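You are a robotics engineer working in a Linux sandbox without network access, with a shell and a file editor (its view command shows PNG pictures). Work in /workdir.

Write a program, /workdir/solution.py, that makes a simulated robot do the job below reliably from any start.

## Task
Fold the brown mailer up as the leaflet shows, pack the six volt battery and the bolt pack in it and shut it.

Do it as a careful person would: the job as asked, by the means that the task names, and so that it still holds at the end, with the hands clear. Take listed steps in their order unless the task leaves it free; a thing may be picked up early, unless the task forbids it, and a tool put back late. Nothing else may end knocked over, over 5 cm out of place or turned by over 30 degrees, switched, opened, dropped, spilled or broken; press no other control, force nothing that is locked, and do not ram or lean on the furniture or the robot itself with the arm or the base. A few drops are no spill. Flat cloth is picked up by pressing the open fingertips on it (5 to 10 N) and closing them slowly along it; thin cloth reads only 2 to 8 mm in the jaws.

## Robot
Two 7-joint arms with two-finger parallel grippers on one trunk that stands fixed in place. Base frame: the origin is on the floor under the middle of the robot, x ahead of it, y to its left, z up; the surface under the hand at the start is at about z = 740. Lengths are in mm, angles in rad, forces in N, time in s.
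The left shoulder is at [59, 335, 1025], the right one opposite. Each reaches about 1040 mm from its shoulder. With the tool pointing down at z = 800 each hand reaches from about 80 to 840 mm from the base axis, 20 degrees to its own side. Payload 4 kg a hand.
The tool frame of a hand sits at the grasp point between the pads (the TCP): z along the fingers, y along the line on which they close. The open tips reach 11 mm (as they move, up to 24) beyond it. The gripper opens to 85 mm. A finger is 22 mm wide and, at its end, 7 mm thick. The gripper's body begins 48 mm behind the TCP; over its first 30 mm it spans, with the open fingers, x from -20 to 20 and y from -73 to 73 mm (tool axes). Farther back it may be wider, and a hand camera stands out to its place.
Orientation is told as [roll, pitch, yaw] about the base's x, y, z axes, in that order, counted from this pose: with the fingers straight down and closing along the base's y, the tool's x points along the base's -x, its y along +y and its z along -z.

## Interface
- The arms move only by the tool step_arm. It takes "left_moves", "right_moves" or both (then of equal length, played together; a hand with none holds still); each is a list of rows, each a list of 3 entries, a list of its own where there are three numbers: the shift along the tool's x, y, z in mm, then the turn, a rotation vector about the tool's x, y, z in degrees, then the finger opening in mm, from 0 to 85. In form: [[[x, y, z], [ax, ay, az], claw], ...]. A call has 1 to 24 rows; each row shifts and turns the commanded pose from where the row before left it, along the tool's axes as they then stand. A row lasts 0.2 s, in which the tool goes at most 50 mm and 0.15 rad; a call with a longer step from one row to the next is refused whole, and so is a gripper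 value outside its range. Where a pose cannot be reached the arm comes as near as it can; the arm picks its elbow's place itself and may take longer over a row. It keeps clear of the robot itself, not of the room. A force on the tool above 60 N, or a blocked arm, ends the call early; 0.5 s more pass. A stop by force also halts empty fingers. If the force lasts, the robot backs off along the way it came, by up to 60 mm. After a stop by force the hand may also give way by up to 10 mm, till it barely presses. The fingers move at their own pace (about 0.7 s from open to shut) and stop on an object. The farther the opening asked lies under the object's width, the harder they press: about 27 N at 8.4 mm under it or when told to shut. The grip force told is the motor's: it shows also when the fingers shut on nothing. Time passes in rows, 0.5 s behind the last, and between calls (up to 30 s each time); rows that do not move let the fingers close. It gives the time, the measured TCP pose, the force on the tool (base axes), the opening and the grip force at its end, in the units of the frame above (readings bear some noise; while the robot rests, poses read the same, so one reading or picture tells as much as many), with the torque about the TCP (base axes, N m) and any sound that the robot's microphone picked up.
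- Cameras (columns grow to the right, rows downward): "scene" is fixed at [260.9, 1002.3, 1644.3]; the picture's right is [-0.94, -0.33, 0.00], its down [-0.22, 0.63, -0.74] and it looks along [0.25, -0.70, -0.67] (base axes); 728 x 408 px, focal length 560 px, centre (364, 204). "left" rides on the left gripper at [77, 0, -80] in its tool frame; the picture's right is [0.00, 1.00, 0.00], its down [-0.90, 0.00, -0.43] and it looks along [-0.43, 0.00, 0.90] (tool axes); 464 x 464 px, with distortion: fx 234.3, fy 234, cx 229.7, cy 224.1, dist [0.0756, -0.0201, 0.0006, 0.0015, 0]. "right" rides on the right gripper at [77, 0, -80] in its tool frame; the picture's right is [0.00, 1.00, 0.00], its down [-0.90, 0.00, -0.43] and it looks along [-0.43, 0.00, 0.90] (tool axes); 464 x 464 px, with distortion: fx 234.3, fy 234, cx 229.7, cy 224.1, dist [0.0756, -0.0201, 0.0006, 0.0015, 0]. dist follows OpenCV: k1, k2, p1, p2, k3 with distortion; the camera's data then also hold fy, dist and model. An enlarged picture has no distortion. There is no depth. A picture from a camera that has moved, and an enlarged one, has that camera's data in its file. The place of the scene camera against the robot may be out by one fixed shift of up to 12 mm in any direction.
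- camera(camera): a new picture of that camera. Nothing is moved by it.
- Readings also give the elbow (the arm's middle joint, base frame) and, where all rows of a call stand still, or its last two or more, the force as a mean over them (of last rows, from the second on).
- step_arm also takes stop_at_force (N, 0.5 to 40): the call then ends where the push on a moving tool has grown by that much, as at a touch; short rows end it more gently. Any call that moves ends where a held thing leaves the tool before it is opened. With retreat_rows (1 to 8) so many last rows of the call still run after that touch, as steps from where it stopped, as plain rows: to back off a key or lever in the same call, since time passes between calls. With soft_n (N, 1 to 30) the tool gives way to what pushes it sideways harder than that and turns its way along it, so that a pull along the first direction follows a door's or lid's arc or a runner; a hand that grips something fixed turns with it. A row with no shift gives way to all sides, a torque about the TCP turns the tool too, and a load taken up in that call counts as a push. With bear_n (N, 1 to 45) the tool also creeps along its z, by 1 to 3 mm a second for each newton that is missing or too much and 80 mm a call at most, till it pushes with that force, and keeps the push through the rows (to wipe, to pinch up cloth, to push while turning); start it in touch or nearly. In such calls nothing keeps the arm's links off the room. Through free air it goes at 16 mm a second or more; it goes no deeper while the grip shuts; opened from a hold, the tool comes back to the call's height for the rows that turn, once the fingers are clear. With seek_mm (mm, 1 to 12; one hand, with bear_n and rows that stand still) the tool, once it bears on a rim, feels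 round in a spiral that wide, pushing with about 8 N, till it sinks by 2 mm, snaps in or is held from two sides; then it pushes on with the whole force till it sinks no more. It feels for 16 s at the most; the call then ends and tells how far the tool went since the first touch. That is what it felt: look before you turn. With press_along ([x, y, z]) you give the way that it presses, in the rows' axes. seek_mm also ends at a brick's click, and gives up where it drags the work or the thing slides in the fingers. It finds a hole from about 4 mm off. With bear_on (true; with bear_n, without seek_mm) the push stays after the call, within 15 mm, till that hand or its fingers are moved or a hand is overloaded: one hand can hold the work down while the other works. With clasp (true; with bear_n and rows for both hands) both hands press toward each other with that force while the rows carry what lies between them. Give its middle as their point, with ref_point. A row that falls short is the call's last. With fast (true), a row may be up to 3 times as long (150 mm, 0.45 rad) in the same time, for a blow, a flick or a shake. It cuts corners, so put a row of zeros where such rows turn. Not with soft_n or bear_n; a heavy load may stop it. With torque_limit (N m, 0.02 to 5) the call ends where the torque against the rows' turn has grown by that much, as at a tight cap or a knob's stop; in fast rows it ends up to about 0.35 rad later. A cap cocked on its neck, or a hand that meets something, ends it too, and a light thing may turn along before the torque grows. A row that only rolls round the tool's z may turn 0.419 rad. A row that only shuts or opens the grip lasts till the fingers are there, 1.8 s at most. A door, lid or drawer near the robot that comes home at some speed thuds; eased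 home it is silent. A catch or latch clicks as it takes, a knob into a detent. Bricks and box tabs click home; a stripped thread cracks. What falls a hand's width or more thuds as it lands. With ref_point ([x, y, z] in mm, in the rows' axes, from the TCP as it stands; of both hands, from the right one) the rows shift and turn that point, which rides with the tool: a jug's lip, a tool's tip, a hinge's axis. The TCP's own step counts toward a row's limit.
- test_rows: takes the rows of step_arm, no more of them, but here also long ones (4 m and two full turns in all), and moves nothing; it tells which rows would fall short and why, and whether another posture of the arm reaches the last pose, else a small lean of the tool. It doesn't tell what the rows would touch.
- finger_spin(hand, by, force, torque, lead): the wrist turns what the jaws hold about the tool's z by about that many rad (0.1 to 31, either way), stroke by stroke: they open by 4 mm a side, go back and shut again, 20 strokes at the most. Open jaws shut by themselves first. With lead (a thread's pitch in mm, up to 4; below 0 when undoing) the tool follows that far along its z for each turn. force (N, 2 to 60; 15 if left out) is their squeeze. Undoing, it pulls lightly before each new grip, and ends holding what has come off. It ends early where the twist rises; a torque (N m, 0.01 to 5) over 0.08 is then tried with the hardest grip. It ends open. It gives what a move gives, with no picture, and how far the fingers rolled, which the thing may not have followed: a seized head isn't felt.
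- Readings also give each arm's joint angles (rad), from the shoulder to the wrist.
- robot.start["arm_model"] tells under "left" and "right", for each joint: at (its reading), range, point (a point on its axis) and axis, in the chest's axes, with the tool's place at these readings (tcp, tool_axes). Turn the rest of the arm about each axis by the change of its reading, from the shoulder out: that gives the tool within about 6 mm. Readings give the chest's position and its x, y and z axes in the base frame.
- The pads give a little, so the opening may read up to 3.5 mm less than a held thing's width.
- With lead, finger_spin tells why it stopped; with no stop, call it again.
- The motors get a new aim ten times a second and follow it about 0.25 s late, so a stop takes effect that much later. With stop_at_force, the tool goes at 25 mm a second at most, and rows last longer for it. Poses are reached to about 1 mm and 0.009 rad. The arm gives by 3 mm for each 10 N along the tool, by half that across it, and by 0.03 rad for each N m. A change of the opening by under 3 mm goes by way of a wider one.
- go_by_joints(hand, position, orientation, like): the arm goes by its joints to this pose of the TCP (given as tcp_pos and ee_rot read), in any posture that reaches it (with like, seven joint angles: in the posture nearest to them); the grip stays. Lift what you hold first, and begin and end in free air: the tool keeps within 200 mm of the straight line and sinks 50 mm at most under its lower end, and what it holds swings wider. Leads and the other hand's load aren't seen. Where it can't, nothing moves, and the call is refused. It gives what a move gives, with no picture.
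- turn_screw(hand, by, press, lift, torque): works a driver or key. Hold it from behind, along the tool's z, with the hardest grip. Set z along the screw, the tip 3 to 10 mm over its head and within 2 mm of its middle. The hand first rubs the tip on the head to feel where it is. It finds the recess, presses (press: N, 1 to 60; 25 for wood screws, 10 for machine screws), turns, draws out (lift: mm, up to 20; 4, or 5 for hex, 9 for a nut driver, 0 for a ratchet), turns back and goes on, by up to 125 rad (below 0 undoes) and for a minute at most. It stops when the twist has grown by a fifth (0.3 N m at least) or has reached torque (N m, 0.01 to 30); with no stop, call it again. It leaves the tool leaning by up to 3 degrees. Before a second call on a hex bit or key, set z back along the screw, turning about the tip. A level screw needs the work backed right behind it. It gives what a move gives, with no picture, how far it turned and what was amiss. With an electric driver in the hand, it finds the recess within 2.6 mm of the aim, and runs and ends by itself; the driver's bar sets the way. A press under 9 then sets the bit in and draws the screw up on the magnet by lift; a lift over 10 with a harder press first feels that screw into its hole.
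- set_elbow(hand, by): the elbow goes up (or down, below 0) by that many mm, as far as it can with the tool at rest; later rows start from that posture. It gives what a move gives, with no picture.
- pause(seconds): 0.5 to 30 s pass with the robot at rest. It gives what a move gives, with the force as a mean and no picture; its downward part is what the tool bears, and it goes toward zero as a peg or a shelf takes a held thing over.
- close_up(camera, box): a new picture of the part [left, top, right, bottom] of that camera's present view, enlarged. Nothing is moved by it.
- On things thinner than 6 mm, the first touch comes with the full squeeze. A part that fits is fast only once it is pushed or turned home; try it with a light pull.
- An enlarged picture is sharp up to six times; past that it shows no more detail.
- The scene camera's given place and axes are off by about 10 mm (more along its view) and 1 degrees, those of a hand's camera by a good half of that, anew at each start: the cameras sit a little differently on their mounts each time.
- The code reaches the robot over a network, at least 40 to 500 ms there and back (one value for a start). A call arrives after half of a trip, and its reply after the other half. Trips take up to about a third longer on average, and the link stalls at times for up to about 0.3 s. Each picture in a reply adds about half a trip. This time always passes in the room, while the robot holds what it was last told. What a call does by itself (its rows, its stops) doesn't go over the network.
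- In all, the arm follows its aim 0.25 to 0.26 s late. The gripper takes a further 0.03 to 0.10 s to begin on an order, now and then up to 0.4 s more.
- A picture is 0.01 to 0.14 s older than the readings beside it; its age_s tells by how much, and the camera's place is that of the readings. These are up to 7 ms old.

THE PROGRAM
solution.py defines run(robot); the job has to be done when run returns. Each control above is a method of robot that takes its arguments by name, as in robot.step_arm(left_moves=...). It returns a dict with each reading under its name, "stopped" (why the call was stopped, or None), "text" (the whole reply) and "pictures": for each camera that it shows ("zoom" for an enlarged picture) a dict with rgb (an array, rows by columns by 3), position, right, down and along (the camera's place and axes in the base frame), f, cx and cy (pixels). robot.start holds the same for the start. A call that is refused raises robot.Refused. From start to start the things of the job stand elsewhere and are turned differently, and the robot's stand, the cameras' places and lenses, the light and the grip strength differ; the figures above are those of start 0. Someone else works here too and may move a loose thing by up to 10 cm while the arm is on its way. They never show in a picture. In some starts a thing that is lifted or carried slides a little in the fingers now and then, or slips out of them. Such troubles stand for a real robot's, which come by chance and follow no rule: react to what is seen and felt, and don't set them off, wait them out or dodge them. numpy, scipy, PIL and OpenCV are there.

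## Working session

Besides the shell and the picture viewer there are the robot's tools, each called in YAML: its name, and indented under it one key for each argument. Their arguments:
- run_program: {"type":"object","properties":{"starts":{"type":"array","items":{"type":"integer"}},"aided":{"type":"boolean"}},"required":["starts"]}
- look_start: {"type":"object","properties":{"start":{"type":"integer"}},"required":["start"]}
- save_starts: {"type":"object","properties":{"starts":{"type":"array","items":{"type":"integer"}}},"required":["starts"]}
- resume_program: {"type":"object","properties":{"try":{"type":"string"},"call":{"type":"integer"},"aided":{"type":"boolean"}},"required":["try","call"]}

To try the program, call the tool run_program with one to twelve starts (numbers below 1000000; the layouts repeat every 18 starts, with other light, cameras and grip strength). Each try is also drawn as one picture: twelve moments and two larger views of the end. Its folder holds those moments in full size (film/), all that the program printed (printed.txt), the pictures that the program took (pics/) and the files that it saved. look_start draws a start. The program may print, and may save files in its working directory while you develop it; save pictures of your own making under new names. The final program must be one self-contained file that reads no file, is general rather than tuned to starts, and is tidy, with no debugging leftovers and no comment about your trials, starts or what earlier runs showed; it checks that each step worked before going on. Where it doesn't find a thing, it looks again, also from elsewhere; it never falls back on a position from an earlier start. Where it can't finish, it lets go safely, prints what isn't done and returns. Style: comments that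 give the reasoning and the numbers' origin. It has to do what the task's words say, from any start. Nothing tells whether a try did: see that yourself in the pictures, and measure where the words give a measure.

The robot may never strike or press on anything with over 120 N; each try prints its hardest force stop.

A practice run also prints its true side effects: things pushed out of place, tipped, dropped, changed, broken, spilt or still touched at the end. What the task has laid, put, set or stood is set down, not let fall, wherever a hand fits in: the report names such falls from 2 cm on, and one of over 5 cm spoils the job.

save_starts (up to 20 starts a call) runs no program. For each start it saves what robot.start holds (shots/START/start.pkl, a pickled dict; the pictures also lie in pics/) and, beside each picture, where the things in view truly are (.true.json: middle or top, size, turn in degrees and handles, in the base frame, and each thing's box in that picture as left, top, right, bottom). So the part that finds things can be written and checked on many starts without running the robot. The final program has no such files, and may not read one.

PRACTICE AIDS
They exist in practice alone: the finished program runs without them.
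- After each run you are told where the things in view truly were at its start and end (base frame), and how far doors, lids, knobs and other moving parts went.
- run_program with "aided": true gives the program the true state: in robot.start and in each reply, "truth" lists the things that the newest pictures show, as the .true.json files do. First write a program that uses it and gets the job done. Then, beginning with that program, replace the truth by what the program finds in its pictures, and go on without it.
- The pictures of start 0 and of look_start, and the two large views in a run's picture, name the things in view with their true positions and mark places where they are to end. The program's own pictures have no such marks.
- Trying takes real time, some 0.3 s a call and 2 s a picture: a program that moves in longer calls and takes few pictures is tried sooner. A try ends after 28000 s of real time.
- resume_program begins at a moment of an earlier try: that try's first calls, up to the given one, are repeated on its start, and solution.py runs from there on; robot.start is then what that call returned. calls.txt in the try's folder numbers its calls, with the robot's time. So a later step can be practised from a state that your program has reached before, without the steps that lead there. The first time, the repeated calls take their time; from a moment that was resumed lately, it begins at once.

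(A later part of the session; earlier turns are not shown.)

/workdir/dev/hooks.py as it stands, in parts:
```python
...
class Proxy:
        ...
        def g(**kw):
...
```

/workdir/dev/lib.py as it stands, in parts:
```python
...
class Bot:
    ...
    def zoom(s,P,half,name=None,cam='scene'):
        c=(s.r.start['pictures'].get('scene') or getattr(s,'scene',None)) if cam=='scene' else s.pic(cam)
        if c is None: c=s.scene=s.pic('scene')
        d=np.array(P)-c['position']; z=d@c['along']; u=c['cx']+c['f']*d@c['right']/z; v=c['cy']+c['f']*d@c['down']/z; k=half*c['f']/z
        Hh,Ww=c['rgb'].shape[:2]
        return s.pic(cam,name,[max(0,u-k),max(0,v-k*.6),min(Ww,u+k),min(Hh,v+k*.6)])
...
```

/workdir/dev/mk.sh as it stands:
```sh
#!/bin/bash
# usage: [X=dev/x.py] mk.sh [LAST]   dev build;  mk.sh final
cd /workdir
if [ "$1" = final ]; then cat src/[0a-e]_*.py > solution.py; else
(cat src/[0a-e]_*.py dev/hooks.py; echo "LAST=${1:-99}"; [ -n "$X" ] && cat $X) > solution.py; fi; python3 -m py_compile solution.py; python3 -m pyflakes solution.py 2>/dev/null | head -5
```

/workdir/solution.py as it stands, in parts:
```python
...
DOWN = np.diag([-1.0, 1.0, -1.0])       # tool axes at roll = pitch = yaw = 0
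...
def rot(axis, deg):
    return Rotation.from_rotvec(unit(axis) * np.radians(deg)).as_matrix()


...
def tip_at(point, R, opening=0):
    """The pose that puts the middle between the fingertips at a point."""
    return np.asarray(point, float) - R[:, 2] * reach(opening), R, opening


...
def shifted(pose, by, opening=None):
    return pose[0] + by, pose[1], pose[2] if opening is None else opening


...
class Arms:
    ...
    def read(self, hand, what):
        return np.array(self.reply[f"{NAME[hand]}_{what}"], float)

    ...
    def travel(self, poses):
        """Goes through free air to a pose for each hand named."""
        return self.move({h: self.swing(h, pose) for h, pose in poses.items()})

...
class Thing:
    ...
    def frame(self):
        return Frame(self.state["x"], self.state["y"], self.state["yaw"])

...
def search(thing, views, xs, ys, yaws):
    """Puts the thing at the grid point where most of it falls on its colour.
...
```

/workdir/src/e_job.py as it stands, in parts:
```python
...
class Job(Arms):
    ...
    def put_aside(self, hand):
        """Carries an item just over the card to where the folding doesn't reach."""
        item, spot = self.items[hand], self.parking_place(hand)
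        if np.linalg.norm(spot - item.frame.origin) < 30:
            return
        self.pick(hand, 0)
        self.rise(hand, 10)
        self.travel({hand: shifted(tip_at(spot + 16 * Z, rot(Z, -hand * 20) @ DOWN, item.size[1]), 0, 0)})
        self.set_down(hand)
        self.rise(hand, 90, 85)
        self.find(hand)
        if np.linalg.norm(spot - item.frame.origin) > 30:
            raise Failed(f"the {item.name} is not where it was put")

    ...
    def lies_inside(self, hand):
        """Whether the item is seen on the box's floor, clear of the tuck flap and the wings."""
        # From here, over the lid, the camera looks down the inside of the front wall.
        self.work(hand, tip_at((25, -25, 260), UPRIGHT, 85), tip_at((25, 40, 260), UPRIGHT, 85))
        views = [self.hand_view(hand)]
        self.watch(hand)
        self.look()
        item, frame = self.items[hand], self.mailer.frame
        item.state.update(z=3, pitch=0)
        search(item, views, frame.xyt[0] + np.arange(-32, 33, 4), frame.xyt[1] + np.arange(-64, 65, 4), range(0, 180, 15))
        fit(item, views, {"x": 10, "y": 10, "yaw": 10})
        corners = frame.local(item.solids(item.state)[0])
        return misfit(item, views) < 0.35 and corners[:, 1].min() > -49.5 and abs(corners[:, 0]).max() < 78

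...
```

run_program:
  starts: [8,43,21,38]
  aided: true

```text
start 8: the program ran to its end; ended at 762 s after 445 calls; force stops 0; side effects: none; picture: runs/048_start8/film.png
truly, at the start (base frame, mm): brown mailer middle [535.0, -88.0, 741.0], turned 94.0 degrees; six volt battery middle [382.0, 199.0, 752.0], turned 78.0 degrees; brown mailer inside top [531.0, -88.0, 743.0], turned 94.0 degrees; bolt pack middle [440.0, -371.0, 749.0], turned 16.0 degrees; brown mailer right inner wall middle [520.0, 113.0, 741.0], turned to 0.0 degrees (shut 90.0, open 0.0); brown mailer right wall top middle [523.0, 76.0, 741.0], turned to 0.0 degrees (shut 90.0, open 0.0); brown mailer right outer wall middle [526.0, 39.0, 741.0], turned to -0.0 degrees (shut 90.0, open 0.0); brown mailer right front ear middle [613.0, 32.0, 741.0], turned to -0.0 degrees (shut 90.0, open 0.0); brown mailer right back ear middle [441.0, 19.0, 741.0], turned to 0.0 degrees (shut 90.0, open 0.0); brown mailer right lid wing middle [354.0, 6.0, 741.0], turned to 0.0 degrees (shut 90.0, open 0.0); brown mailer front wall middle [623.0, -81.0, 741.0], turned to 0.0 degrees (shut 90.0, open 0.0); leaflet middle [779.0, -35.0, 873.0], turned -79.0 degrees; brown mailer back wall middle [447.0, -95.0, 741.0], turned to -0.0 degrees (shut 90.0, open 0.0); brown mailer left back ear middle [457.0, -208.0, 741.0], turned to 0.0 degrees (shut 90.0, open 0.0); brown mailer left inner wall middle [550.0, -289.0, 741.0], turned to 0.0 degrees (shut 90.0, open 0.0); brown mailer left wall top middle [548.0, -252.0, 741.0], turned to 0.0 degrees (shut 90.0, open 0.0)
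truly, at the end (base frame, mm): brown mailer middle [441.0, -10.0, 741.0], turned -89.0 degrees; brown mailer left wall top middle [439.0, 81.0, 810.0], turned to 89.7 degrees (shut 90.0, open 0.0); brown mailer right wall top middle [443.0, -100.0, 809.0], turned to 92.2 degrees (shut 90.0, open 0.0); brown mailer right outer wall middle [443.0, -103.0, 776.0], turned to 89.6 degrees (shut 90.0, open 0.0); brown mailer left outer wall middle [439.0, 84.0, 776.0], turned to 89.6 degrees (shut 90.0, open 0.0); brown mailer right front ear middle [412.0, -100.0, 775.0], turned to 89.9 degrees (shut 90.0, open 0.0); brown mailer left inner wall middle [439.0, 77.0, 776.0], turned to 89.7 degrees (shut 90.0, open 0.0); brown mailer right inner wall middle [443.0, -96.0, 776.0], turned to 87.2 degrees (shut 90.0, open 0.0); brown mailer left front ear middle [407.0, 80.0, 775.0], turned to 89.5 degrees (shut 90.0, open 0.0); brown mailer right lid wing middle [445.0, -89.0, 782.0], turned to 94.4 degrees (shut 90.0, open 0.0); brown mailer left lid wing middle [441.0, 70.0, 782.0], turned to 96.5 degrees (shut 90.0, open 0.0); brown mailer lid middle [441.0, -9.0, 807.0], turned to 91.3 degrees (shut 90.0, open 0.0); brown mailer tuck flap middle [390.0, -11.0, 774.0], turned to 88.3 degrees (shut 90.0, open 0.0); brown mailer front wall middle [385.0, -11.0, 775.0], turned to 87.0 degrees (shut 90.0, open 0.0); brown mailer back wall middle [494.0, -8.0, 776.0], turned to 91.1 degrees (shut 90.0, open 0.0); leaflet middle [779.0, -35.0, 873.0], turned -79.0 degrees
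truly, parts that move: brown mailer right inner wall turns from 90 (shut) to 0 (open) degrees: 0 at the start, 0 to 107.9 on the way, 87.2 at the end; brown mailer right wall top turns from 90 (shut) to 0 (open) degrees: 0 at the start, 0 to 98.7 on the way, 92.2 at the end; brown mailer right outer wall turns from 90 (shut) to 0 (open) degrees: -0 at the start, -0 to 90.4 on the way, 89.6 at the end; brown mailer right front ear turns from 90 (shut) to 0 (open) degrees: -0 at the start, -27.3 to 158.3 on the way, 89.9 at the end; brown mailer right back ear turns from 90 (shut) to 0 (open) degrees: 0 at the start, -43.5 to 158.4 on the way, 90 at the end; brown mailer right lid wing turns from 90 (shut) to 0 (open) degrees: 0 at the start, 0 to 162.1 on the way, 94.4 at the end; brown mailer front wall turns from 90 (shut) to 0 (open) degrees: 0 at the start, 0 to 146.4 on the way, 87 at the end; brown mailer back wall turns from 90 (shut) to 0 (open) degrees: -0 at the start, -0.3 to 151.9 on the way, 91.1 at the end
The mailer is folded, packed and shut.

start 43: the program ran to its end; ended at 843 s after 444 calls; force stops 0; side effects: none; picture: runs/048_start43/film.png
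truly, at the start (base frame, mm): brown mailer middle [475.0, 137.0, 741.0], turned 49.0 degrees; six volt battery middle [343.0, 402.0, 752.0], turned -35.0 degrees; brown mailer inside top [472.0, 140.0, 743.0], turned 49.0 degrees; bolt pack middle [468.0, -246.0, 749.0], turned 30.0 degrees; brown mailer right lid wing middle [414.0, 332.0, 741.0], turned to 0.0 degrees (shut 90.0, open 0.0); brown mailer right back ear middle [485.0, 280.0, 741.0], turned to 0.0 degrees (shut 90.0, open 0.0); brown mailer right inner wall middle [608.0, 289.0, 741.0], turned to 0.0 degrees (shut 90.0, open 0.0); brown mailer left inner wall middle [343.0, -15.0, 741.0], turned to 0.0 degrees (shut 90.0, open 0.0); brown mailer left wall top middle [367.0, 13.0, 741.0], turned to 0.0 degrees (shut 90.0, open 0.0); brown mailer left outer wall middle [391.0, 41.0, 741.0], turned to -0.0 degrees (shut 90.0, open 0.0); brown mailer right wall top middle [583.0, 261.0, 741.0], turned to 0.0 degrees (shut 90.0, open 0.0); brown mailer left front ear middle [465.0, -6.0, 741.0], turned to -0.0 degrees (shut 90.0, open 0.0); brown mailer right outer wall middle [559.0, 233.0, 741.0], turned to -0.0 degrees (shut 90.0, open 0.0); brown mailer left back ear middle [335.0, 108.0, 741.0], turned to 0.0 degrees (shut 90.0, open 0.0); brown mailer lid middle [344.0, 252.0, 741.0], turned to -0.0 degrees (shut 90.0, open 0.0); brown mailer back wall middle [409.0, 195.0, 741.0], turned to -0.0 degrees (shut 90.0, open 0.0)
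truly, at the end (base frame, mm): brown mailer middle [493.0, -11.0, 741.0], turned -87.0 degrees; brown mailer left wall top middle [488.0, 79.0, 809.0], turned to 90.5 degrees (shut 90.0, open 0.0); brown mailer right wall top middle [497.0, -101.0, 810.0], turned to 89.5 degrees (shut 90.0, open 0.0); brown mailer left outer wall middle [488.0, 82.0, 776.0], turned to 89.6 degrees (shut 90.0, open 0.0); brown mailer right outer wall middle [498.0, -104.0, 776.0], turned to 89.6 degrees (shut 90.0, open 0.0); brown mailer right front ear middle [465.0, -102.0, 776.0], turned to 89.8 degrees (shut 90.0, open 0.0); brown mailer left inner wall middle [488.0, 75.0, 776.0], turned to 88.9 degrees (shut 90.0, open 0.0); brown mailer left front ear middle [456.0, 77.0, 776.0], turned to 89.5 degrees (shut 90.0, open 0.0); brown mailer right inner wall middle [497.0, -97.0, 776.0], turned to 89.9 degrees (shut 90.0, open 0.0); brown mailer left lid wing middle [490.0, 69.0, 782.0], turned to 94.7 degrees (shut 90.0, open 0.0); brown mailer lid middle [493.0, -11.0, 807.0], turned to 91.3 degrees (shut 90.0, open 0.0); brown mailer back wall middle [546.0, -8.0, 776.0], turned to 91.1 degrees (shut 90.0, open 0.0); brown mailer tuck flap middle [441.0, -14.0, 775.0], turned to 88.3 degrees (shut 90.0, open 0.0); brown mailer front wall middle [437.0, -14.0, 775.0], turned to 86.4 degrees (shut 90.0, open 0.0); leaflet middle [816.0, -65.0, 873.0], turned -104.0 degrees; masking tape middle [860.0, -440.0, 752.0], turned -78.0 degrees
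truly, parts that move: brown mailer right lid wing turns from 90 (shut) to 0 (open) degrees: 0 at the start, 0 to 163.5 on the way, 94.4 at the end; brown mailer right back ear turns from 90 (shut) to 0 (open) degrees: 0 at the start, -40 to 157.6 on the way, 89.9 at the end; brown mailer right inner wall turns from 90 (shut) to 0 (open) degrees: 0 at the start, 0 to 110.3 on the way, 89.9 at the end; brown mailer left inner wall turns from 90 (shut) to 0 (open) degrees: 0 at the start, 0 to 110.3 on the way, 88.9 at the end; brown mailer left wall top turns from 90 (shut) to 0 (open) degrees: 0 at the start, -0.8 to 98.4 on the way, 90.5 at the end; brown mailer left outer wall turns from 90 (shut) to 0 (open) degrees: -0 at the start, -3.3 to 90.4 on the way, 89.6 at the end; brown mailer right wall top turns from 90 (shut) to 0 (open) degrees: 0 at the start, 0 to 97.8 on the way, 89.5 at the end; brown mailer left front ear turns from 90 (shut) to 0 (open) degrees: -0 at the start, -24.6 to 157.4 on the way, 89.5 at the end
The mailer is folded, packed and shut.

start 21: the program ran to its end; ended at 929 s after 445 calls; force stops 0; side effects: none; picture: runs/048_start21/film.png
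truly, at the start (base frame, mm): brown mailer middle [446.0, 52.0, 741.0], turned -104.0 degrees; six volt battery middle [625.0, 312.0, 752.0], turned 91.0 degrees; brown mailer inside top [450.0, 51.0, 743.0], turned -104.0 degrees; bolt pack middle [345.0, -230.0, 749.0], turned 114.0 degrees; brown mailer left inner wall middle [495.0, 247.0, 741.0], turned to 0.0 degrees (shut 90.0, open 0.0); brown mailer left wall top middle [486.0, 212.0, 741.0], turned to 0.0 degrees (shut 90.0, open 0.0); brown mailer left outer wall middle [477.0, 176.0, 741.0], turned to -0.0 degrees (shut 90.0, open 0.0); brown mailer left front ear middle [390.0, 184.0, 741.0], turned to -0.0 degrees (shut 90.0, open 0.0); brown mailer left back ear middle [557.0, 141.0, 741.0], turned to 0.0 degrees (shut 90.0, open 0.0); brown mailer right back ear middle [502.0, -80.0, 741.0], turned to 0.0 degrees (shut 90.0, open 0.0); brown mailer right lid wing middle [588.0, -95.0, 741.0], turned to 0.0 degrees (shut 90.0, open 0.0); brown mailer right inner wall middle [396.0, -144.0, 741.0], turned to 0.0 degrees (shut 90.0, open 0.0); brown mailer right wall top middle [405.0, -108.0, 741.0], turned to 0.0 degrees (shut 90.0, open 0.0); brown mailer right outer wall middle [414.0, -72.0, 741.0], turned to -0.0 degrees (shut 90.0, open 0.0); brown mailer left lid wing middle [641.0, 113.0, 741.0], turned to 0.0 degrees (shut 90.0, open 0.0); brown mailer front wall middle [361.0, 73.0, 741.0], turned to 0.0 degrees (shut 90.0, open 0.0)
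truly, at the end (base frame, mm): brown mailer middle [484.0, -4.0, 741.0], turned -87.0 degrees; brown mailer right wall top middle [489.0, -94.0, 809.0], turned to 90.5 degrees (shut 90.0, open 0.0); brown mailer left wall top middle [480.0, 86.0, 810.0], turned to 90.3 degrees (shut 90.0, open 0.0); brown mailer right outer wall middle [489.0, -98.0, 776.0], turned to 89.6 degrees (shut 90.0, open 0.0); brown mailer left outer wall middle [480.0, 89.0, 776.0], turned to 89.6 degrees (shut 90.0, open 0.0); brown mailer right inner wall middle [488.0, -90.0, 776.0], turned to 88.9 degrees (shut 90.0, open 0.0); brown mailer left inner wall middle [480.0, 82.0, 776.0], turned to 89.1 degrees (shut 90.0, open 0.0); brown mailer right lid wing middle [490.0, -85.0, 782.0], turned to 93.2 degrees (shut 90.0, open 0.0); brown mailer lid middle [484.0, -4.0, 807.0], turned to 91.3 degrees (shut 90.0, open 0.0); brown mailer tuck flap middle [433.0, -7.0, 774.0], turned to 88.3 degrees (shut 90.0, open 0.0); brown mailer front wall middle [430.0, -7.0, 775.0], turned to 88.8 degrees (shut 90.0, open 0.0); brown mailer back wall middle [537.0, -2.0, 776.0], turned to 91.1 degrees (shut 90.0, open 0.0); leaflet middle [835.0, -61.0, 873.0], turned -91.0 degrees; masking tape middle [860.0, -440.0, 752.0], turned -78.0 degrees
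truly, parts that move: brown mailer left inner wall turns from 90 (shut) to 0 (open) degrees: 0 at the start, 0 to 109.8 on the way, 89.1 at the end; brown mailer left wall top turns from 90 (shut) to 0 (open) degrees: 0 at the start, -0.9 to 98.8 on the way, 90.3 at the end; brown mailer left outer wall turns from 90 (shut) to 0 (open) degrees: -0 at the start, -2.1 to 90.5 on the way, 89.6 at the end; brown mailer left front ear turns from 90 (shut) to 0 (open) degrees: -0 at the start, -27.9 to 161.4 on the way, 89.5 at the end; brown mailer left back ear turns from 90 (shut) to 0 (open) degrees: 0 at the start, -46.7 to 159.6 on the way, 89.5 at the end; brown mailer right back ear turns from 90 (shut) to 0 (open) degrees: 0 at the start, -46.7 to 155.5 on the way, 90 at the end; brown mailer right lid wing turns from 90 (shut) to 0 (open) degrees: 0 at the start, 0 to 162 on the way, 93.2 at the end; brown mailer right inner wall turns from 90 (shut) to 0 (open) degrees: 0 at the start, 0 to 109.9 on the way, 88.9 at the end
The mailer is folded, packed and shut.

start 38: the program ran to its end; ended at 798 s after 436 calls; force stops 0; side effects: none; picture: runs/048_start38/film.png
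truly, at the start (base frame, mm): brown mailer middle [553.0, -25.0, 741.0], turned -150.0 degrees; six volt battery middle [577.0, 260.0, 752.0], turned 119.0 degrees; brown mailer inside top [554.0, -29.0, 743.0], turned -150.0 degrees; bolt pack middle [510.0, -361.0, 749.0], turned -67.0 degrees; brown mailer left front ear middle [608.0, 106.0, 741.0], turned to -0.0 degrees (shut 90.0, open 0.0); brown mailer front wall middle [509.0, 51.0, 741.0], turned to 0.0 degrees (shut 90.0, open 0.0); brown mailer right wall top middle [409.0, -107.0, 741.0], turned to 0.0 degrees (shut 90.0, open 0.0); brown mailer right inner wall middle [377.0, -126.0, 741.0], turned to 0.0 degrees (shut 90.0, open 0.0); brown mailer right back ear middle [497.0, -157.0, 741.0], turned to 0.0 degrees (shut 90.0, open 0.0); brown mailer right outer wall middle [442.0, -89.0, 741.0], turned to -0.0 degrees (shut 90.0, open 0.0); brown mailer left outer wall middle [663.0, 38.0, 741.0], turned to -0.0 degrees (shut 90.0, open 0.0); brown mailer right front ear middle [411.0, -7.0, 741.0], turned to -0.0 degrees (shut 90.0, open 0.0); brown mailer right lid wing middle [546.0, -230.0, 741.0], turned to 0.0 degrees (shut 90.0, open 0.0); brown mailer left wall top middle [696.0, 56.0, 741.0], turned to 0.0 degrees (shut 90.0, open 0.0); brown mailer left inner wall middle [728.0, 75.0, 741.0], turned to 0.0 degrees (shut 90.0, open 0.0); brown mailer back wall middle [596.0, -102.0, 741.0], turned to -0.0 degrees (shut 90.0, open 0.0)
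truly, at the end (base frame, mm): brown mailer middle [492.0, -20.0, 741.0], turned -90.0 degrees; brown mailer right wall top middle [492.0, -110.0, 809.0], turned to 92.2 degrees (shut 90.0, open 0.0); brown mailer left wall top middle [491.0, 70.0, 810.0], turned to 88.6 degrees (shut 90.0, open 0.0); brown mailer right outer wall middle [492.0, -114.0, 776.0], turned to 89.6 degrees (shut 90.0, open 0.0); brown mailer left outer wall middle [491.0, 73.0, 776.0], turned to 89.6 degrees (shut 90.0, open 0.0); brown mailer right front ear middle [462.0, -110.0, 775.0], turned to 90.0 degrees (shut 90.0, open 0.0); brown mailer right inner wall middle [492.0, -106.0, 776.0], turned to 87.2 degrees (shut 90.0, open 0.0); brown mailer left front ear middle [461.0, 70.0, 775.0], turned to 89.5 degrees (shut 90.0, open 0.0); brown mailer left inner wall middle [492.0, 66.0, 776.0], turned to 90.8 degrees (shut 90.0, open 0.0); brown mailer right lid wing middle [494.0, -102.0, 782.0], turned to 89.3 degrees (shut 90.0, open 0.0); brown mailer lid middle [492.0, -20.0, 807.0], turned to 91.3 degrees (shut 90.0, open 0.0); brown mailer tuck flap middle [441.0, -20.0, 774.0], turned to 88.3 degrees (shut 90.0, open 0.0); brown mailer front wall middle [437.0, -20.0, 775.0], turned to 88.7 degrees (shut 90.0, open 0.0); brown mailer back wall middle [545.0, -20.0, 776.0], turned to 91.1 degrees (shut 90.0, open 0.0); leaflet middle [907.0, 71.0, 873.0], turned -89.0 degrees
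truly, parts that move: brown mailer left front ear turns from 90 (shut) to 0 (open) degrees: -0 at the start, -26.2 to 157.6 on the way, 89.5 at the end; brown mailer front wall turns from 90 (shut) to 0 (open) degrees: 0 at the start, 0 to 146 on the way, 88.7 at the end; brown mailer right wall top turns from 90 (shut) to 0 (open) degrees: 0 at the start, 0 to 98.9 on the way, 92.2 at the end; brown mailer right inner wall turns from 90 (shut) to 0 (open) degrees: 0 at the start, 0 to 107.8 on the way, 87.2 at the end; brown mailer right back ear turns from 90 (shut) to 0 (open) degrees: 0 at the start, -44.5 to 159.5 on the way, 90.1 at the end; brown mailer right outer wall turns from 90 (shut) to 0 (open) degrees: -0 at the start, -0 to 90.4 on the way, 89.6 at the end; brown mailer left outer wall turns from 90 (shut) to 0 (open) degrees: -0 at the start, -1.9 to 90.4 on the way, 89.6 at the end; brown mailer right front ear turns from 90 (shut) to 0 (open) degrees: -0 at the start, -26.2 to 160.4 on the way, 90 at the end
The mailer is folded, packed and shut.
```

View /workdir/runs/048_start8/film.png

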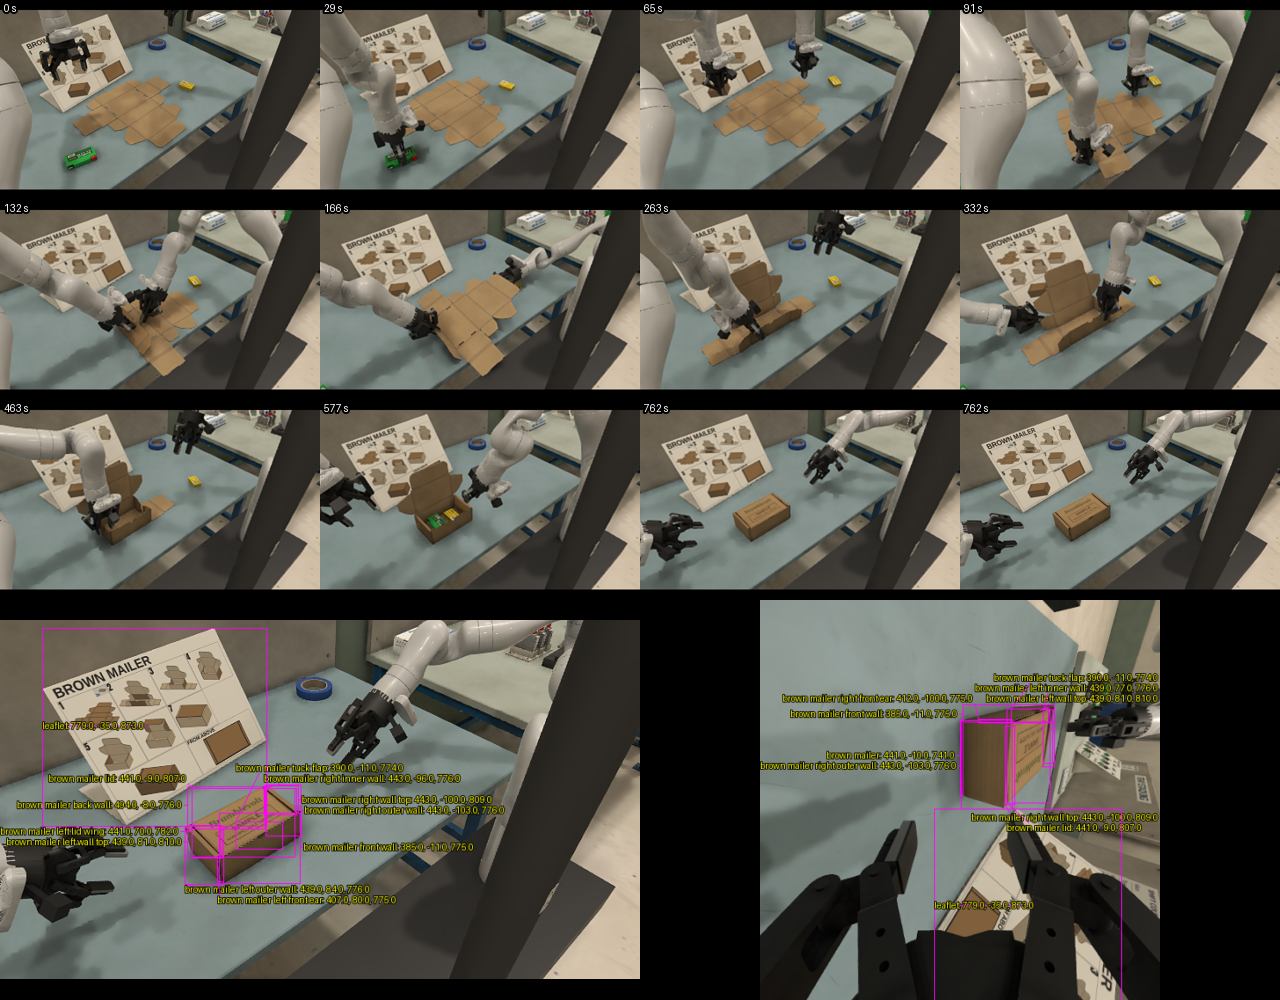

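```bash
cd /workdir && ls tmp | tr '\n' ' ' | cut -c1-900; echo; ls runs/001*/pics | head -20 | tr '\n' ' '; ls runs/002*/pics | head -20 | tr '\n' ' '
```

```text
a.png allsv.py c.py c0.py g.png log.txt r.py rect.png sc0.png sc1.png sc2.png sv.jpg t.py t1.py 

005_zoom.png ls: cannot access 'runs/001*/pics': No such file or directory
```

```bash
cd /workdir && python3 -c "
import cv2,glob
im=cv2.imread(sorted(glob.glob('runs/048_start8/film/*.png'))[-1]); print(im.shape, sorted(glob.glob('runs/048_start8/film/*.png'))[-3:])
for f in ['tmp/rect.png','tmp/a.png','tmp/g.png']+glob.glob('runs/00[1-4]*/pics/*zoom.png')[:8]: print(f,cv2.imread(f).shape)"
```

```text
(400, 640, 3) ['runs/048_start8/film/09_577s.png', 'runs/048_start8/film/10_762s.png', 'runs/048_start8/film/11_762s.png']
tmp/rect.png (1320, 1560, 3)
tmp/a.png (1188, 1500, 3)
tmp/g.png (336, 1800, 3)
runs/002_start2/pics/005_zoom.png (408, 728, 3)
```

View /workdir/runs/002_start2/pics/005_zoom.png

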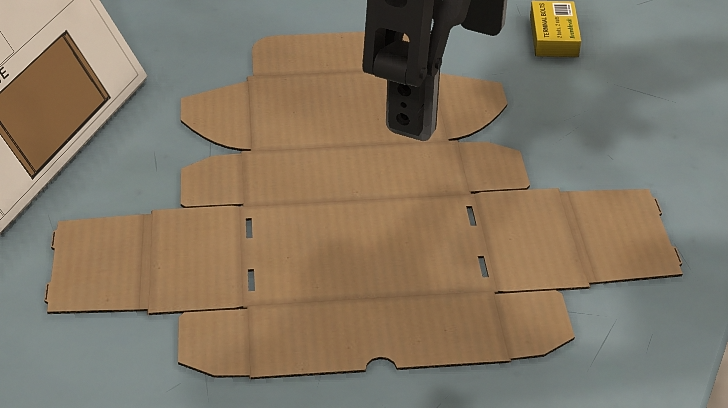

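```bash
cd /workdir && cat > src/0_head.py <<'E'
"""Folds the brown mailer, packs the battery and the bolt pack in it and shuts it.

The order is the leaflet's: front and back wall up, the four ears in, each side rolled over
the ears until its tabs click into the base, then the contents, the wings and the lid with
its tuck flap. One hand holds the mailer while the other folds. A model of the blank, with
an angle for every crease, is fitted to the pictures before and after each move that matters.
"""
E
python3 - <<'E'
p='/workdir/src/e_job.py'; s=open(p).read()
def rep(a,b):
    global s
    assert s.count(a)==1,(s.count(a),a); s=s.replace(a,b)
rep('''        self.travel({hand: shifted(tip_at(spot + 16 * Z, rot(Z, -hand * 20) @ DOWN, item.size[1]), 0, 0)})''',
    '''        self.travel({hand: shifted(tip_at(spot + 16 * Z, rot(Z, -hand * 20) @ DOWN, item.size[1]), 0, opening=0)})''')
rep('''        search(item, views, frame.xyt[0] + np.arange(-32, 33, 4), frame.xyt[1] + np.arange(-64, 65, 4), range(0, 180, 15))
''','''        x, y, _ = frame.xyt
        search(item, views, x + np.arange(-32, 33, 4), y + np.arange(-64, 65, 4), range(0, 180, 15))
''')
open(p,'w').write(s)
p='/workdir/src/d_poses.py'; s=open(p).read()
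rep("item.size[1]), 0, 0)","item.size[1]), 0, opening=0)")
open(p,'w').write(s)
E
dev/mk.sh final; awk 'length>120' solution.py | cut -c1-60; wc solution.py; cp solution.py tmp/final_a.py
```

```text
 1332  8165 65688 solution.py
```

run_program:
  starts: [108,109,112,113,114,117,118,119,120,125]

```text
start 108: the program ran to its end; ended at 777 s after 433 calls; force stops 0; side effects: none; picture: runs/049_start108/film.png
truly, at the start (base frame, mm): brown mailer middle [580.0, 47.0, 741.0], turned 32.0 degrees; six volt battery middle [547.0, 415.0, 752.0], turned 7.0 degrees; brown mailer inside top [578.0, 50.0, 743.0], turned 32.0 degrees; bolt pack middle [638.0, -213.0, 749.0], turned -1.0 degrees; brown mailer tuck flap middle [444.0, 266.0, 741.0], turned to -0.0 degrees (shut 90.0, open 0.0); brown mailer lid middle [488.0, 195.0, 741.0], turned to -0.0 degrees (shut 90.0, open 0.0); brown mailer right lid wing middle [579.0, 252.0, 741.0], turned to 0.0 degrees (shut 90.0, open 0.0); brown mailer left front ear middle [529.0, -87.0, 741.0], turned to -0.0 degrees (shut 90.0, open 0.0); brown mailer left lid wing middle [397.0, 139.0, 741.0], turned to 0.0 degrees (shut 90.0, open 0.0); brown mailer back wall middle [534.0, 122.0, 741.0], turned to -0.0 degrees (shut 90.0, open 0.0); brown mailer left wall top middle [440.0, -40.0, 741.0], turned to 0.0 degrees (shut 90.0, open 0.0); brown mailer left inner wall middle [409.0, -59.0, 741.0], turned to 0.0 degrees (shut 90.0, open 0.0); brown mailer right back ear middle [631.0, 181.0, 741.0], turned to 0.0 degrees (shut 90.0, open 0.0); brown mailer left outer wall middle [472.0, -20.0, 741.0], turned to -0.0 degrees (shut 90.0, open 0.0); brown mailer front wall middle [626.0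, -28.0, 741.0], turned to 0.0 degrees (shut 90.0, open 0.0); brown mailer left back ear middle [438.0, 61.0, 741.0], turned to 0.0 degrees (shut 90.0, open 0.0)
truly, at the end (base frame, mm): brown mailer middle [489.0, -13.0, 741.0], turned -92.0 degrees; brown mailer left wall top middle [492.0, 77.0, 809.0], turned to 90.9 degrees (shut 90.0, open 0.0); brown mailer right wall top middle [487.0, -103.0, 809.0], turned to 92.6 degrees (shut 90.0, open 0.0); brown mailer left outer wall middle [492.0, 80.0, 776.0], turned to 89.6 degrees (shut 90.0, open 0.0); brown mailer right outer wall middle [487.0, -107.0, 776.0], turned to 89.6 degrees (shut 90.0, open 0.0); brown mailer left inner wall middle [492.0, 73.0, 776.0], turned to 88.5 degrees (shut 90.0, open 0.0); brown mailer right inner wall middle [487.0, -100.0, 776.0], turned to 86.7 degrees (shut 90.0, open 0.0); brown mailer right front ear middle [456.0, -102.0, 775.0], turned to 89.9 degrees (shut 90.0, open 0.0); brown mailer left lid wing middle [493.0, 67.0, 782.0], turned to 93.9 degrees (shut 90.0, open 0.0); brown mailer lid middle [490.0, -13.0, 807.0], turned to 91.3 degrees (shut 90.0, open 0.0); brown mailer tuck flap middle [438.0, -12.0, 775.0], turned to 88.3 degrees (shut 90.0, open 0.0); brown mailer front wall middle [434.0, -12.0, 775.0], turned to 88.2 degrees (shut 90.0, open 0.0); brown mailer back wall middle [543.0, -15.0, 776.0], turned to 91.1 degrees (shut 90.0, open 0.0)
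truly, parts that move: brown mailer tuck flap turns from 90 (shut) to 0 (open) degrees: -0 at the start, -0 to 114 on the way, 88.3 at the end; brown mailer lid turns from 90 (shut) to 0 (open) degrees: -0 at the start, -5.5 to 91.4 on the way, 91.3 at the end; brown mailer right lid wing turns from 90 (shut) to 0 (open) degrees: 0 at the start, 0 to 165.5 on the way, 96.1 at the end; brown mailer left front ear turns from 90 (shut) to 0 (open) degrees: -0 at the start, -25.8 to 159.6 on the way, 89.5 at the end; brown mailer left lid wing turns from 90 (shut) to 0 (open) degrees: 0 at the start, 0 to 161.7 on the way, 93.9 at the end; brown mailer back wall turns from 90 (shut) to 0 (open) degrees: -0 at the start, -0.3 to 149.6 on the way, 91.1 at the end; brown mailer left wall top turns from 90 (shut) to 0 (open) degrees: 0 at the start, -1.1 to 97.1 on the way, 90.9 at the end; brown mailer left inner wall turns from 90 (shut) to 0 (open) degrees: 0 at the start, 0 to 103.8 on the way, 88.5 at the end
The mailer is folded, packed and shut.

start 109: the program ran to its end; ended at 251 s after 157 calls; force stops 0; side effects: none; picture: runs/049_start109/film.png
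truly, at the start (base frame, mm): brown mailer middle [454.0, -105.0, 741.0], turned -161.0 degrees; six volt battery middle [381.0, 178.0, 752.0], turned 3.0 degrees; brown mailer inside top [455.0, -108.0, 743.0], turned -161.0 degrees; bolt pack middle [555.0, -489.0, 749.0], turned 43.0 degrees; brown mailer front wall middle [425.0, -22.0, 741.0], turned to 0.0 degrees (shut 90.0, open 0.0); brown mailer left front ear middle [533.0, 15.0, 741.0], turned to -0.0 degrees (shut 90.0, open 0.0); brown mailer left outer wall middle [574.0, -63.0, 741.0], turned to -0.0 degrees (shut 90.0, open 0.0); brown mailer right front ear middle [318.0, -60.0, 741.0], turned to -0.0 degrees (shut 90.0, open 0.0); brown mailer left wall top middle [610.0, -50.0, 741.0], turned to 0.0 degrees (shut 90.0, open 0.0); brown mailer left inner wall middle [644.0, -38.0, 741.0], turned to 0.0 degrees (shut 90.0, open 0.0); brown mailer right lid wing middle [410.0, -304.0, 741.0], turned to 0.0 degrees (shut 90.0, open 0.0); brown mailer tuck flap middle [539.0, -347.0, 741.0], turned to -0.0 degrees (shut 90.0, open 0.0); brown mailer right outer wall middle [334.0, -147.0, 741.0], turned to -0.0 degrees (shut 90.0, open 0.0); brown mailer left back ear middle [590.0, -149.0, 741.0], turned to 0.0 degrees (shut 90.0, open 0.0); brown mailer back wall middle [483.0, -188.0, 741.0], turned to -0.0 degrees (shut 90.0, open 0.0); brown mailer lid middle [512.0, -269.0, 741.0], turned to -0.0 degrees (shut 90.0, open 0.0)
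truly, at the end (base frame, mm): brown mailer middle [497.0, 58.0, 751.0], turned -174.0 degrees; six volt battery middle [374.0, 423.0, 752.0], turned 22.0 degrees; brown mailer inside top [497.0, 54.0, 754.0], turned -174.0 degrees; bolt pack middle [555.0, -489.0, 749.0], turned 43.0 degrees; brown mailer right lid wing middle [407.0, -123.0, 763.0], turned to -0.0 degrees (shut 90.0, open 0.0); brown mailer tuck flap middle [522.0, -193.0, 747.0], turned to 1.6 degrees (shut 90.0, open 0.0); brown mailer lid middle [514.0, -113.0, 763.0], turned to -22.7 degrees (shut 90.0, open 0.0); brown mailer right back ear middle [392.0, -38.0, 767.0], turned to 0.0 degrees (shut 90.0, open 0.0); brown mailer back wall middle [505.0, -29.0, 768.0], turned to 0.4 degrees (shut 90.0, open 0.0); brown mailer front wall middle [489.0, 133.0, 767.0], turned to 57.9 degrees (shut 90.0, open 0.0); brown mailer left lid wing middle [620.0, -102.0, 763.0], turned to 0.0 degrees (shut 90.0, open 0.0); brown mailer right front ear middle [376.0, 123.0, 764.0], turned to -6.1 degrees (shut 90.0, open 0.0); brown mailer left front ear middle [602.0, 146.0, 764.0], turned to -6.0 degrees (shut 90.0, open 0.0); brown mailer left back ear middle [618.0, -16.0, 767.0], turned to 0.0 degrees (shut 90.0, open 0.0); brown mailer right outer wall middle [370.0, 45.0, 752.0], turned to 0.4 degrees (shut 90.0, open 0.0); brown mailer right wall top middle [332.0, 41.0, 752.0], turned to -0.4 degrees (shut 90.0, open 0.0)
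truly, parts that move: brown mailer front wall turns from 90 (shut) to 0 (open) degrees: 0 at the start, 0 to 145.7 on the way, 57.9 at the end; brown mailer left front ear turns from 90 (shut) to 0 (open) degrees: -0 at the start, -25.3 to 0.1 on the way, -6 at the end; brown mailer left outer wall turns from 90 (shut) to 0 (open) degrees: -0 at the start, -0.3 to 1 on the way, 0.6 at the end; brown mailer right front ear turns from 90 (shut) to 0 (open) degrees: -0 at the start, -25.3 to -0 on the way, -6.1 at the end; brown mailer left wall top turns from 90 (shut) to 0 (open) degrees: 0 at the start, -0.3 to 0.4 on the way, -0.3 at the end; brown mailer left inner wall turns from 90 (shut) to 0 (open) degrees: 0 at the start, 0 to 0.6 on the way, 0.2 at the end; brown mailer right lid wing turns from 90 (shut) to 0 (open) degrees: 0 at the start, 0 to 0.1 on the way, -0 at the end; brown mailer tuck flap turns from 90 (shut) to 0 (open) degrees: -0 at the start, -6.4 to 1.9 on the way, 1.6 at the end
folding the back wall: the mailer does not look as expected
folding the back wall: the fingers missed the card
folding the back wall: the fingers missed the card
folding the back wall: the fingers missed the card
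folding the back wall: the fingers missed the card
Not done: folding the back wall, folding the right ears, folding the left ears, locking the left side, locking the right side, packing the battery, packing the bolt pack, folding the left wing, folding the right wing, shutting the lid.

start 112: the program ran to its end; ended at 789 s after 433 calls; force stops 0; side effects: none; picture: runs/049_start112/film.png
truly, at the start (base frame, mm): brown mailer middle [511.0, -87.0, 741.0], turned 104.0 degrees; six volt battery middle [596.0, 203.0, 752.0], turned 3.0 degrees; brown mailer inside top [508.0, -88.0, 743.0], turned 104.0 degrees; bolt pack middle [591.0, -408.0, 749.0], turned 173.0 degrees; brown mailer right inner wall middle [463.0, 109.0, 741.0], turned to 0.0 degrees (shut 90.0, open 0.0); brown mailer right wall top middle [472.0, 74.0, 741.0], turned to 0.0 degrees (shut 90.0, open 0.0); brown mailer right front ear middle [568.0, 45.0, 741.0], turned to -0.0 degrees (shut 90.0, open 0.0); brown mailer right outer wall middle [481.0, 37.0, 741.0], turned to -0.0 degrees (shut 90.0, open 0.0); brown mailer left back ear middle [455.0, -218.0, 741.0], turned to 0.0 degrees (shut 90.0, open 0.0); brown mailer left inner wall middle [560.0, -282.0, 741.0], turned to 0.0 degrees (shut 90.0, open 0.0); brown mailer right back ear middle [400.0, 3.0, 741.0], turned to 0.0 degrees (shut 90.0, open 0.0); brown mailer left lid wing middle [368.0, -232.0, 741.0], turned to 0.0 degrees (shut 90.0, open 0.0); brown mailer left wall top middle [551.0, -247.0, 741.0], turned to 0.0 degrees (shut 90.0, open 0.0); brown mailer left outer wall middle [542.0, -210.0, 741.0], turned to -0.0 degrees (shut 90.0, open 0.0); brown mailer front wall middle [597.0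, -66.0, 741.0], turned to 0.0 degrees (shut 90.0, open 0.0); brown mailer back wall middle [426.0, -108.0, 741.0], turned to -0.0 degrees (shut 90.0, open 0.0)
truly, at the end (base frame, mm): brown mailer middle [485.0, -8.0, 741.0], turned -89.0 degrees; brown mailer left wall top middle [484.0, 82.0, 809.0], turned to 91.9 degrees (shut 90.0, open 0.0); brown mailer right wall top middle [487.0, -98.0, 809.0], turned to 90.9 degrees (shut 90.0, open 0.0); brown mailer left outer wall middle [484.0, 85.0, 776.0], turned to 89.6 degrees (shut 90.0, open 0.0); brown mailer right outer wall middle [487.0, -102.0, 776.0], turned to 89.6 degrees (shut 90.0, open 0.0); brown mailer left inner wall middle [484.0, 78.0, 776.0], turned to 87.5 degrees (shut 90.0, open 0.0); brown mailer right front ear middle [456.0, -99.0, 775.0], turned to 90.0 degrees (shut 90.0, open 0.0); brown mailer right inner wall middle [487.0, -95.0, 776.0], turned to 88.5 degrees (shut 90.0, open 0.0); brown mailer right lid wing middle [488.0, -89.0, 782.0], turned to 92.9 degrees (shut 90.0, open 0.0); brown mailer lid middle [486.0, -8.0, 807.0], turned to 91.3 degrees (shut 90.0, open 0.0); brown mailer back wall middle [539.0, -7.0, 776.0], turned to 91.1 degrees (shut 90.0, open 0.0); brown mailer tuck flap middle [434.0, -9.0, 775.0], turned to 88.3 degrees (shut 90.0, open 0.0); brown mailer front wall middle [431.0, -9.0, 775.0], turned to 88.8 degrees (shut 90.0, open 0.0); leaflet middle [813.0, -38.0, 873.0], turned -88.0 degrees; sticky notes middle [850.0, 340.0, 745.0], turned -99.0 degrees
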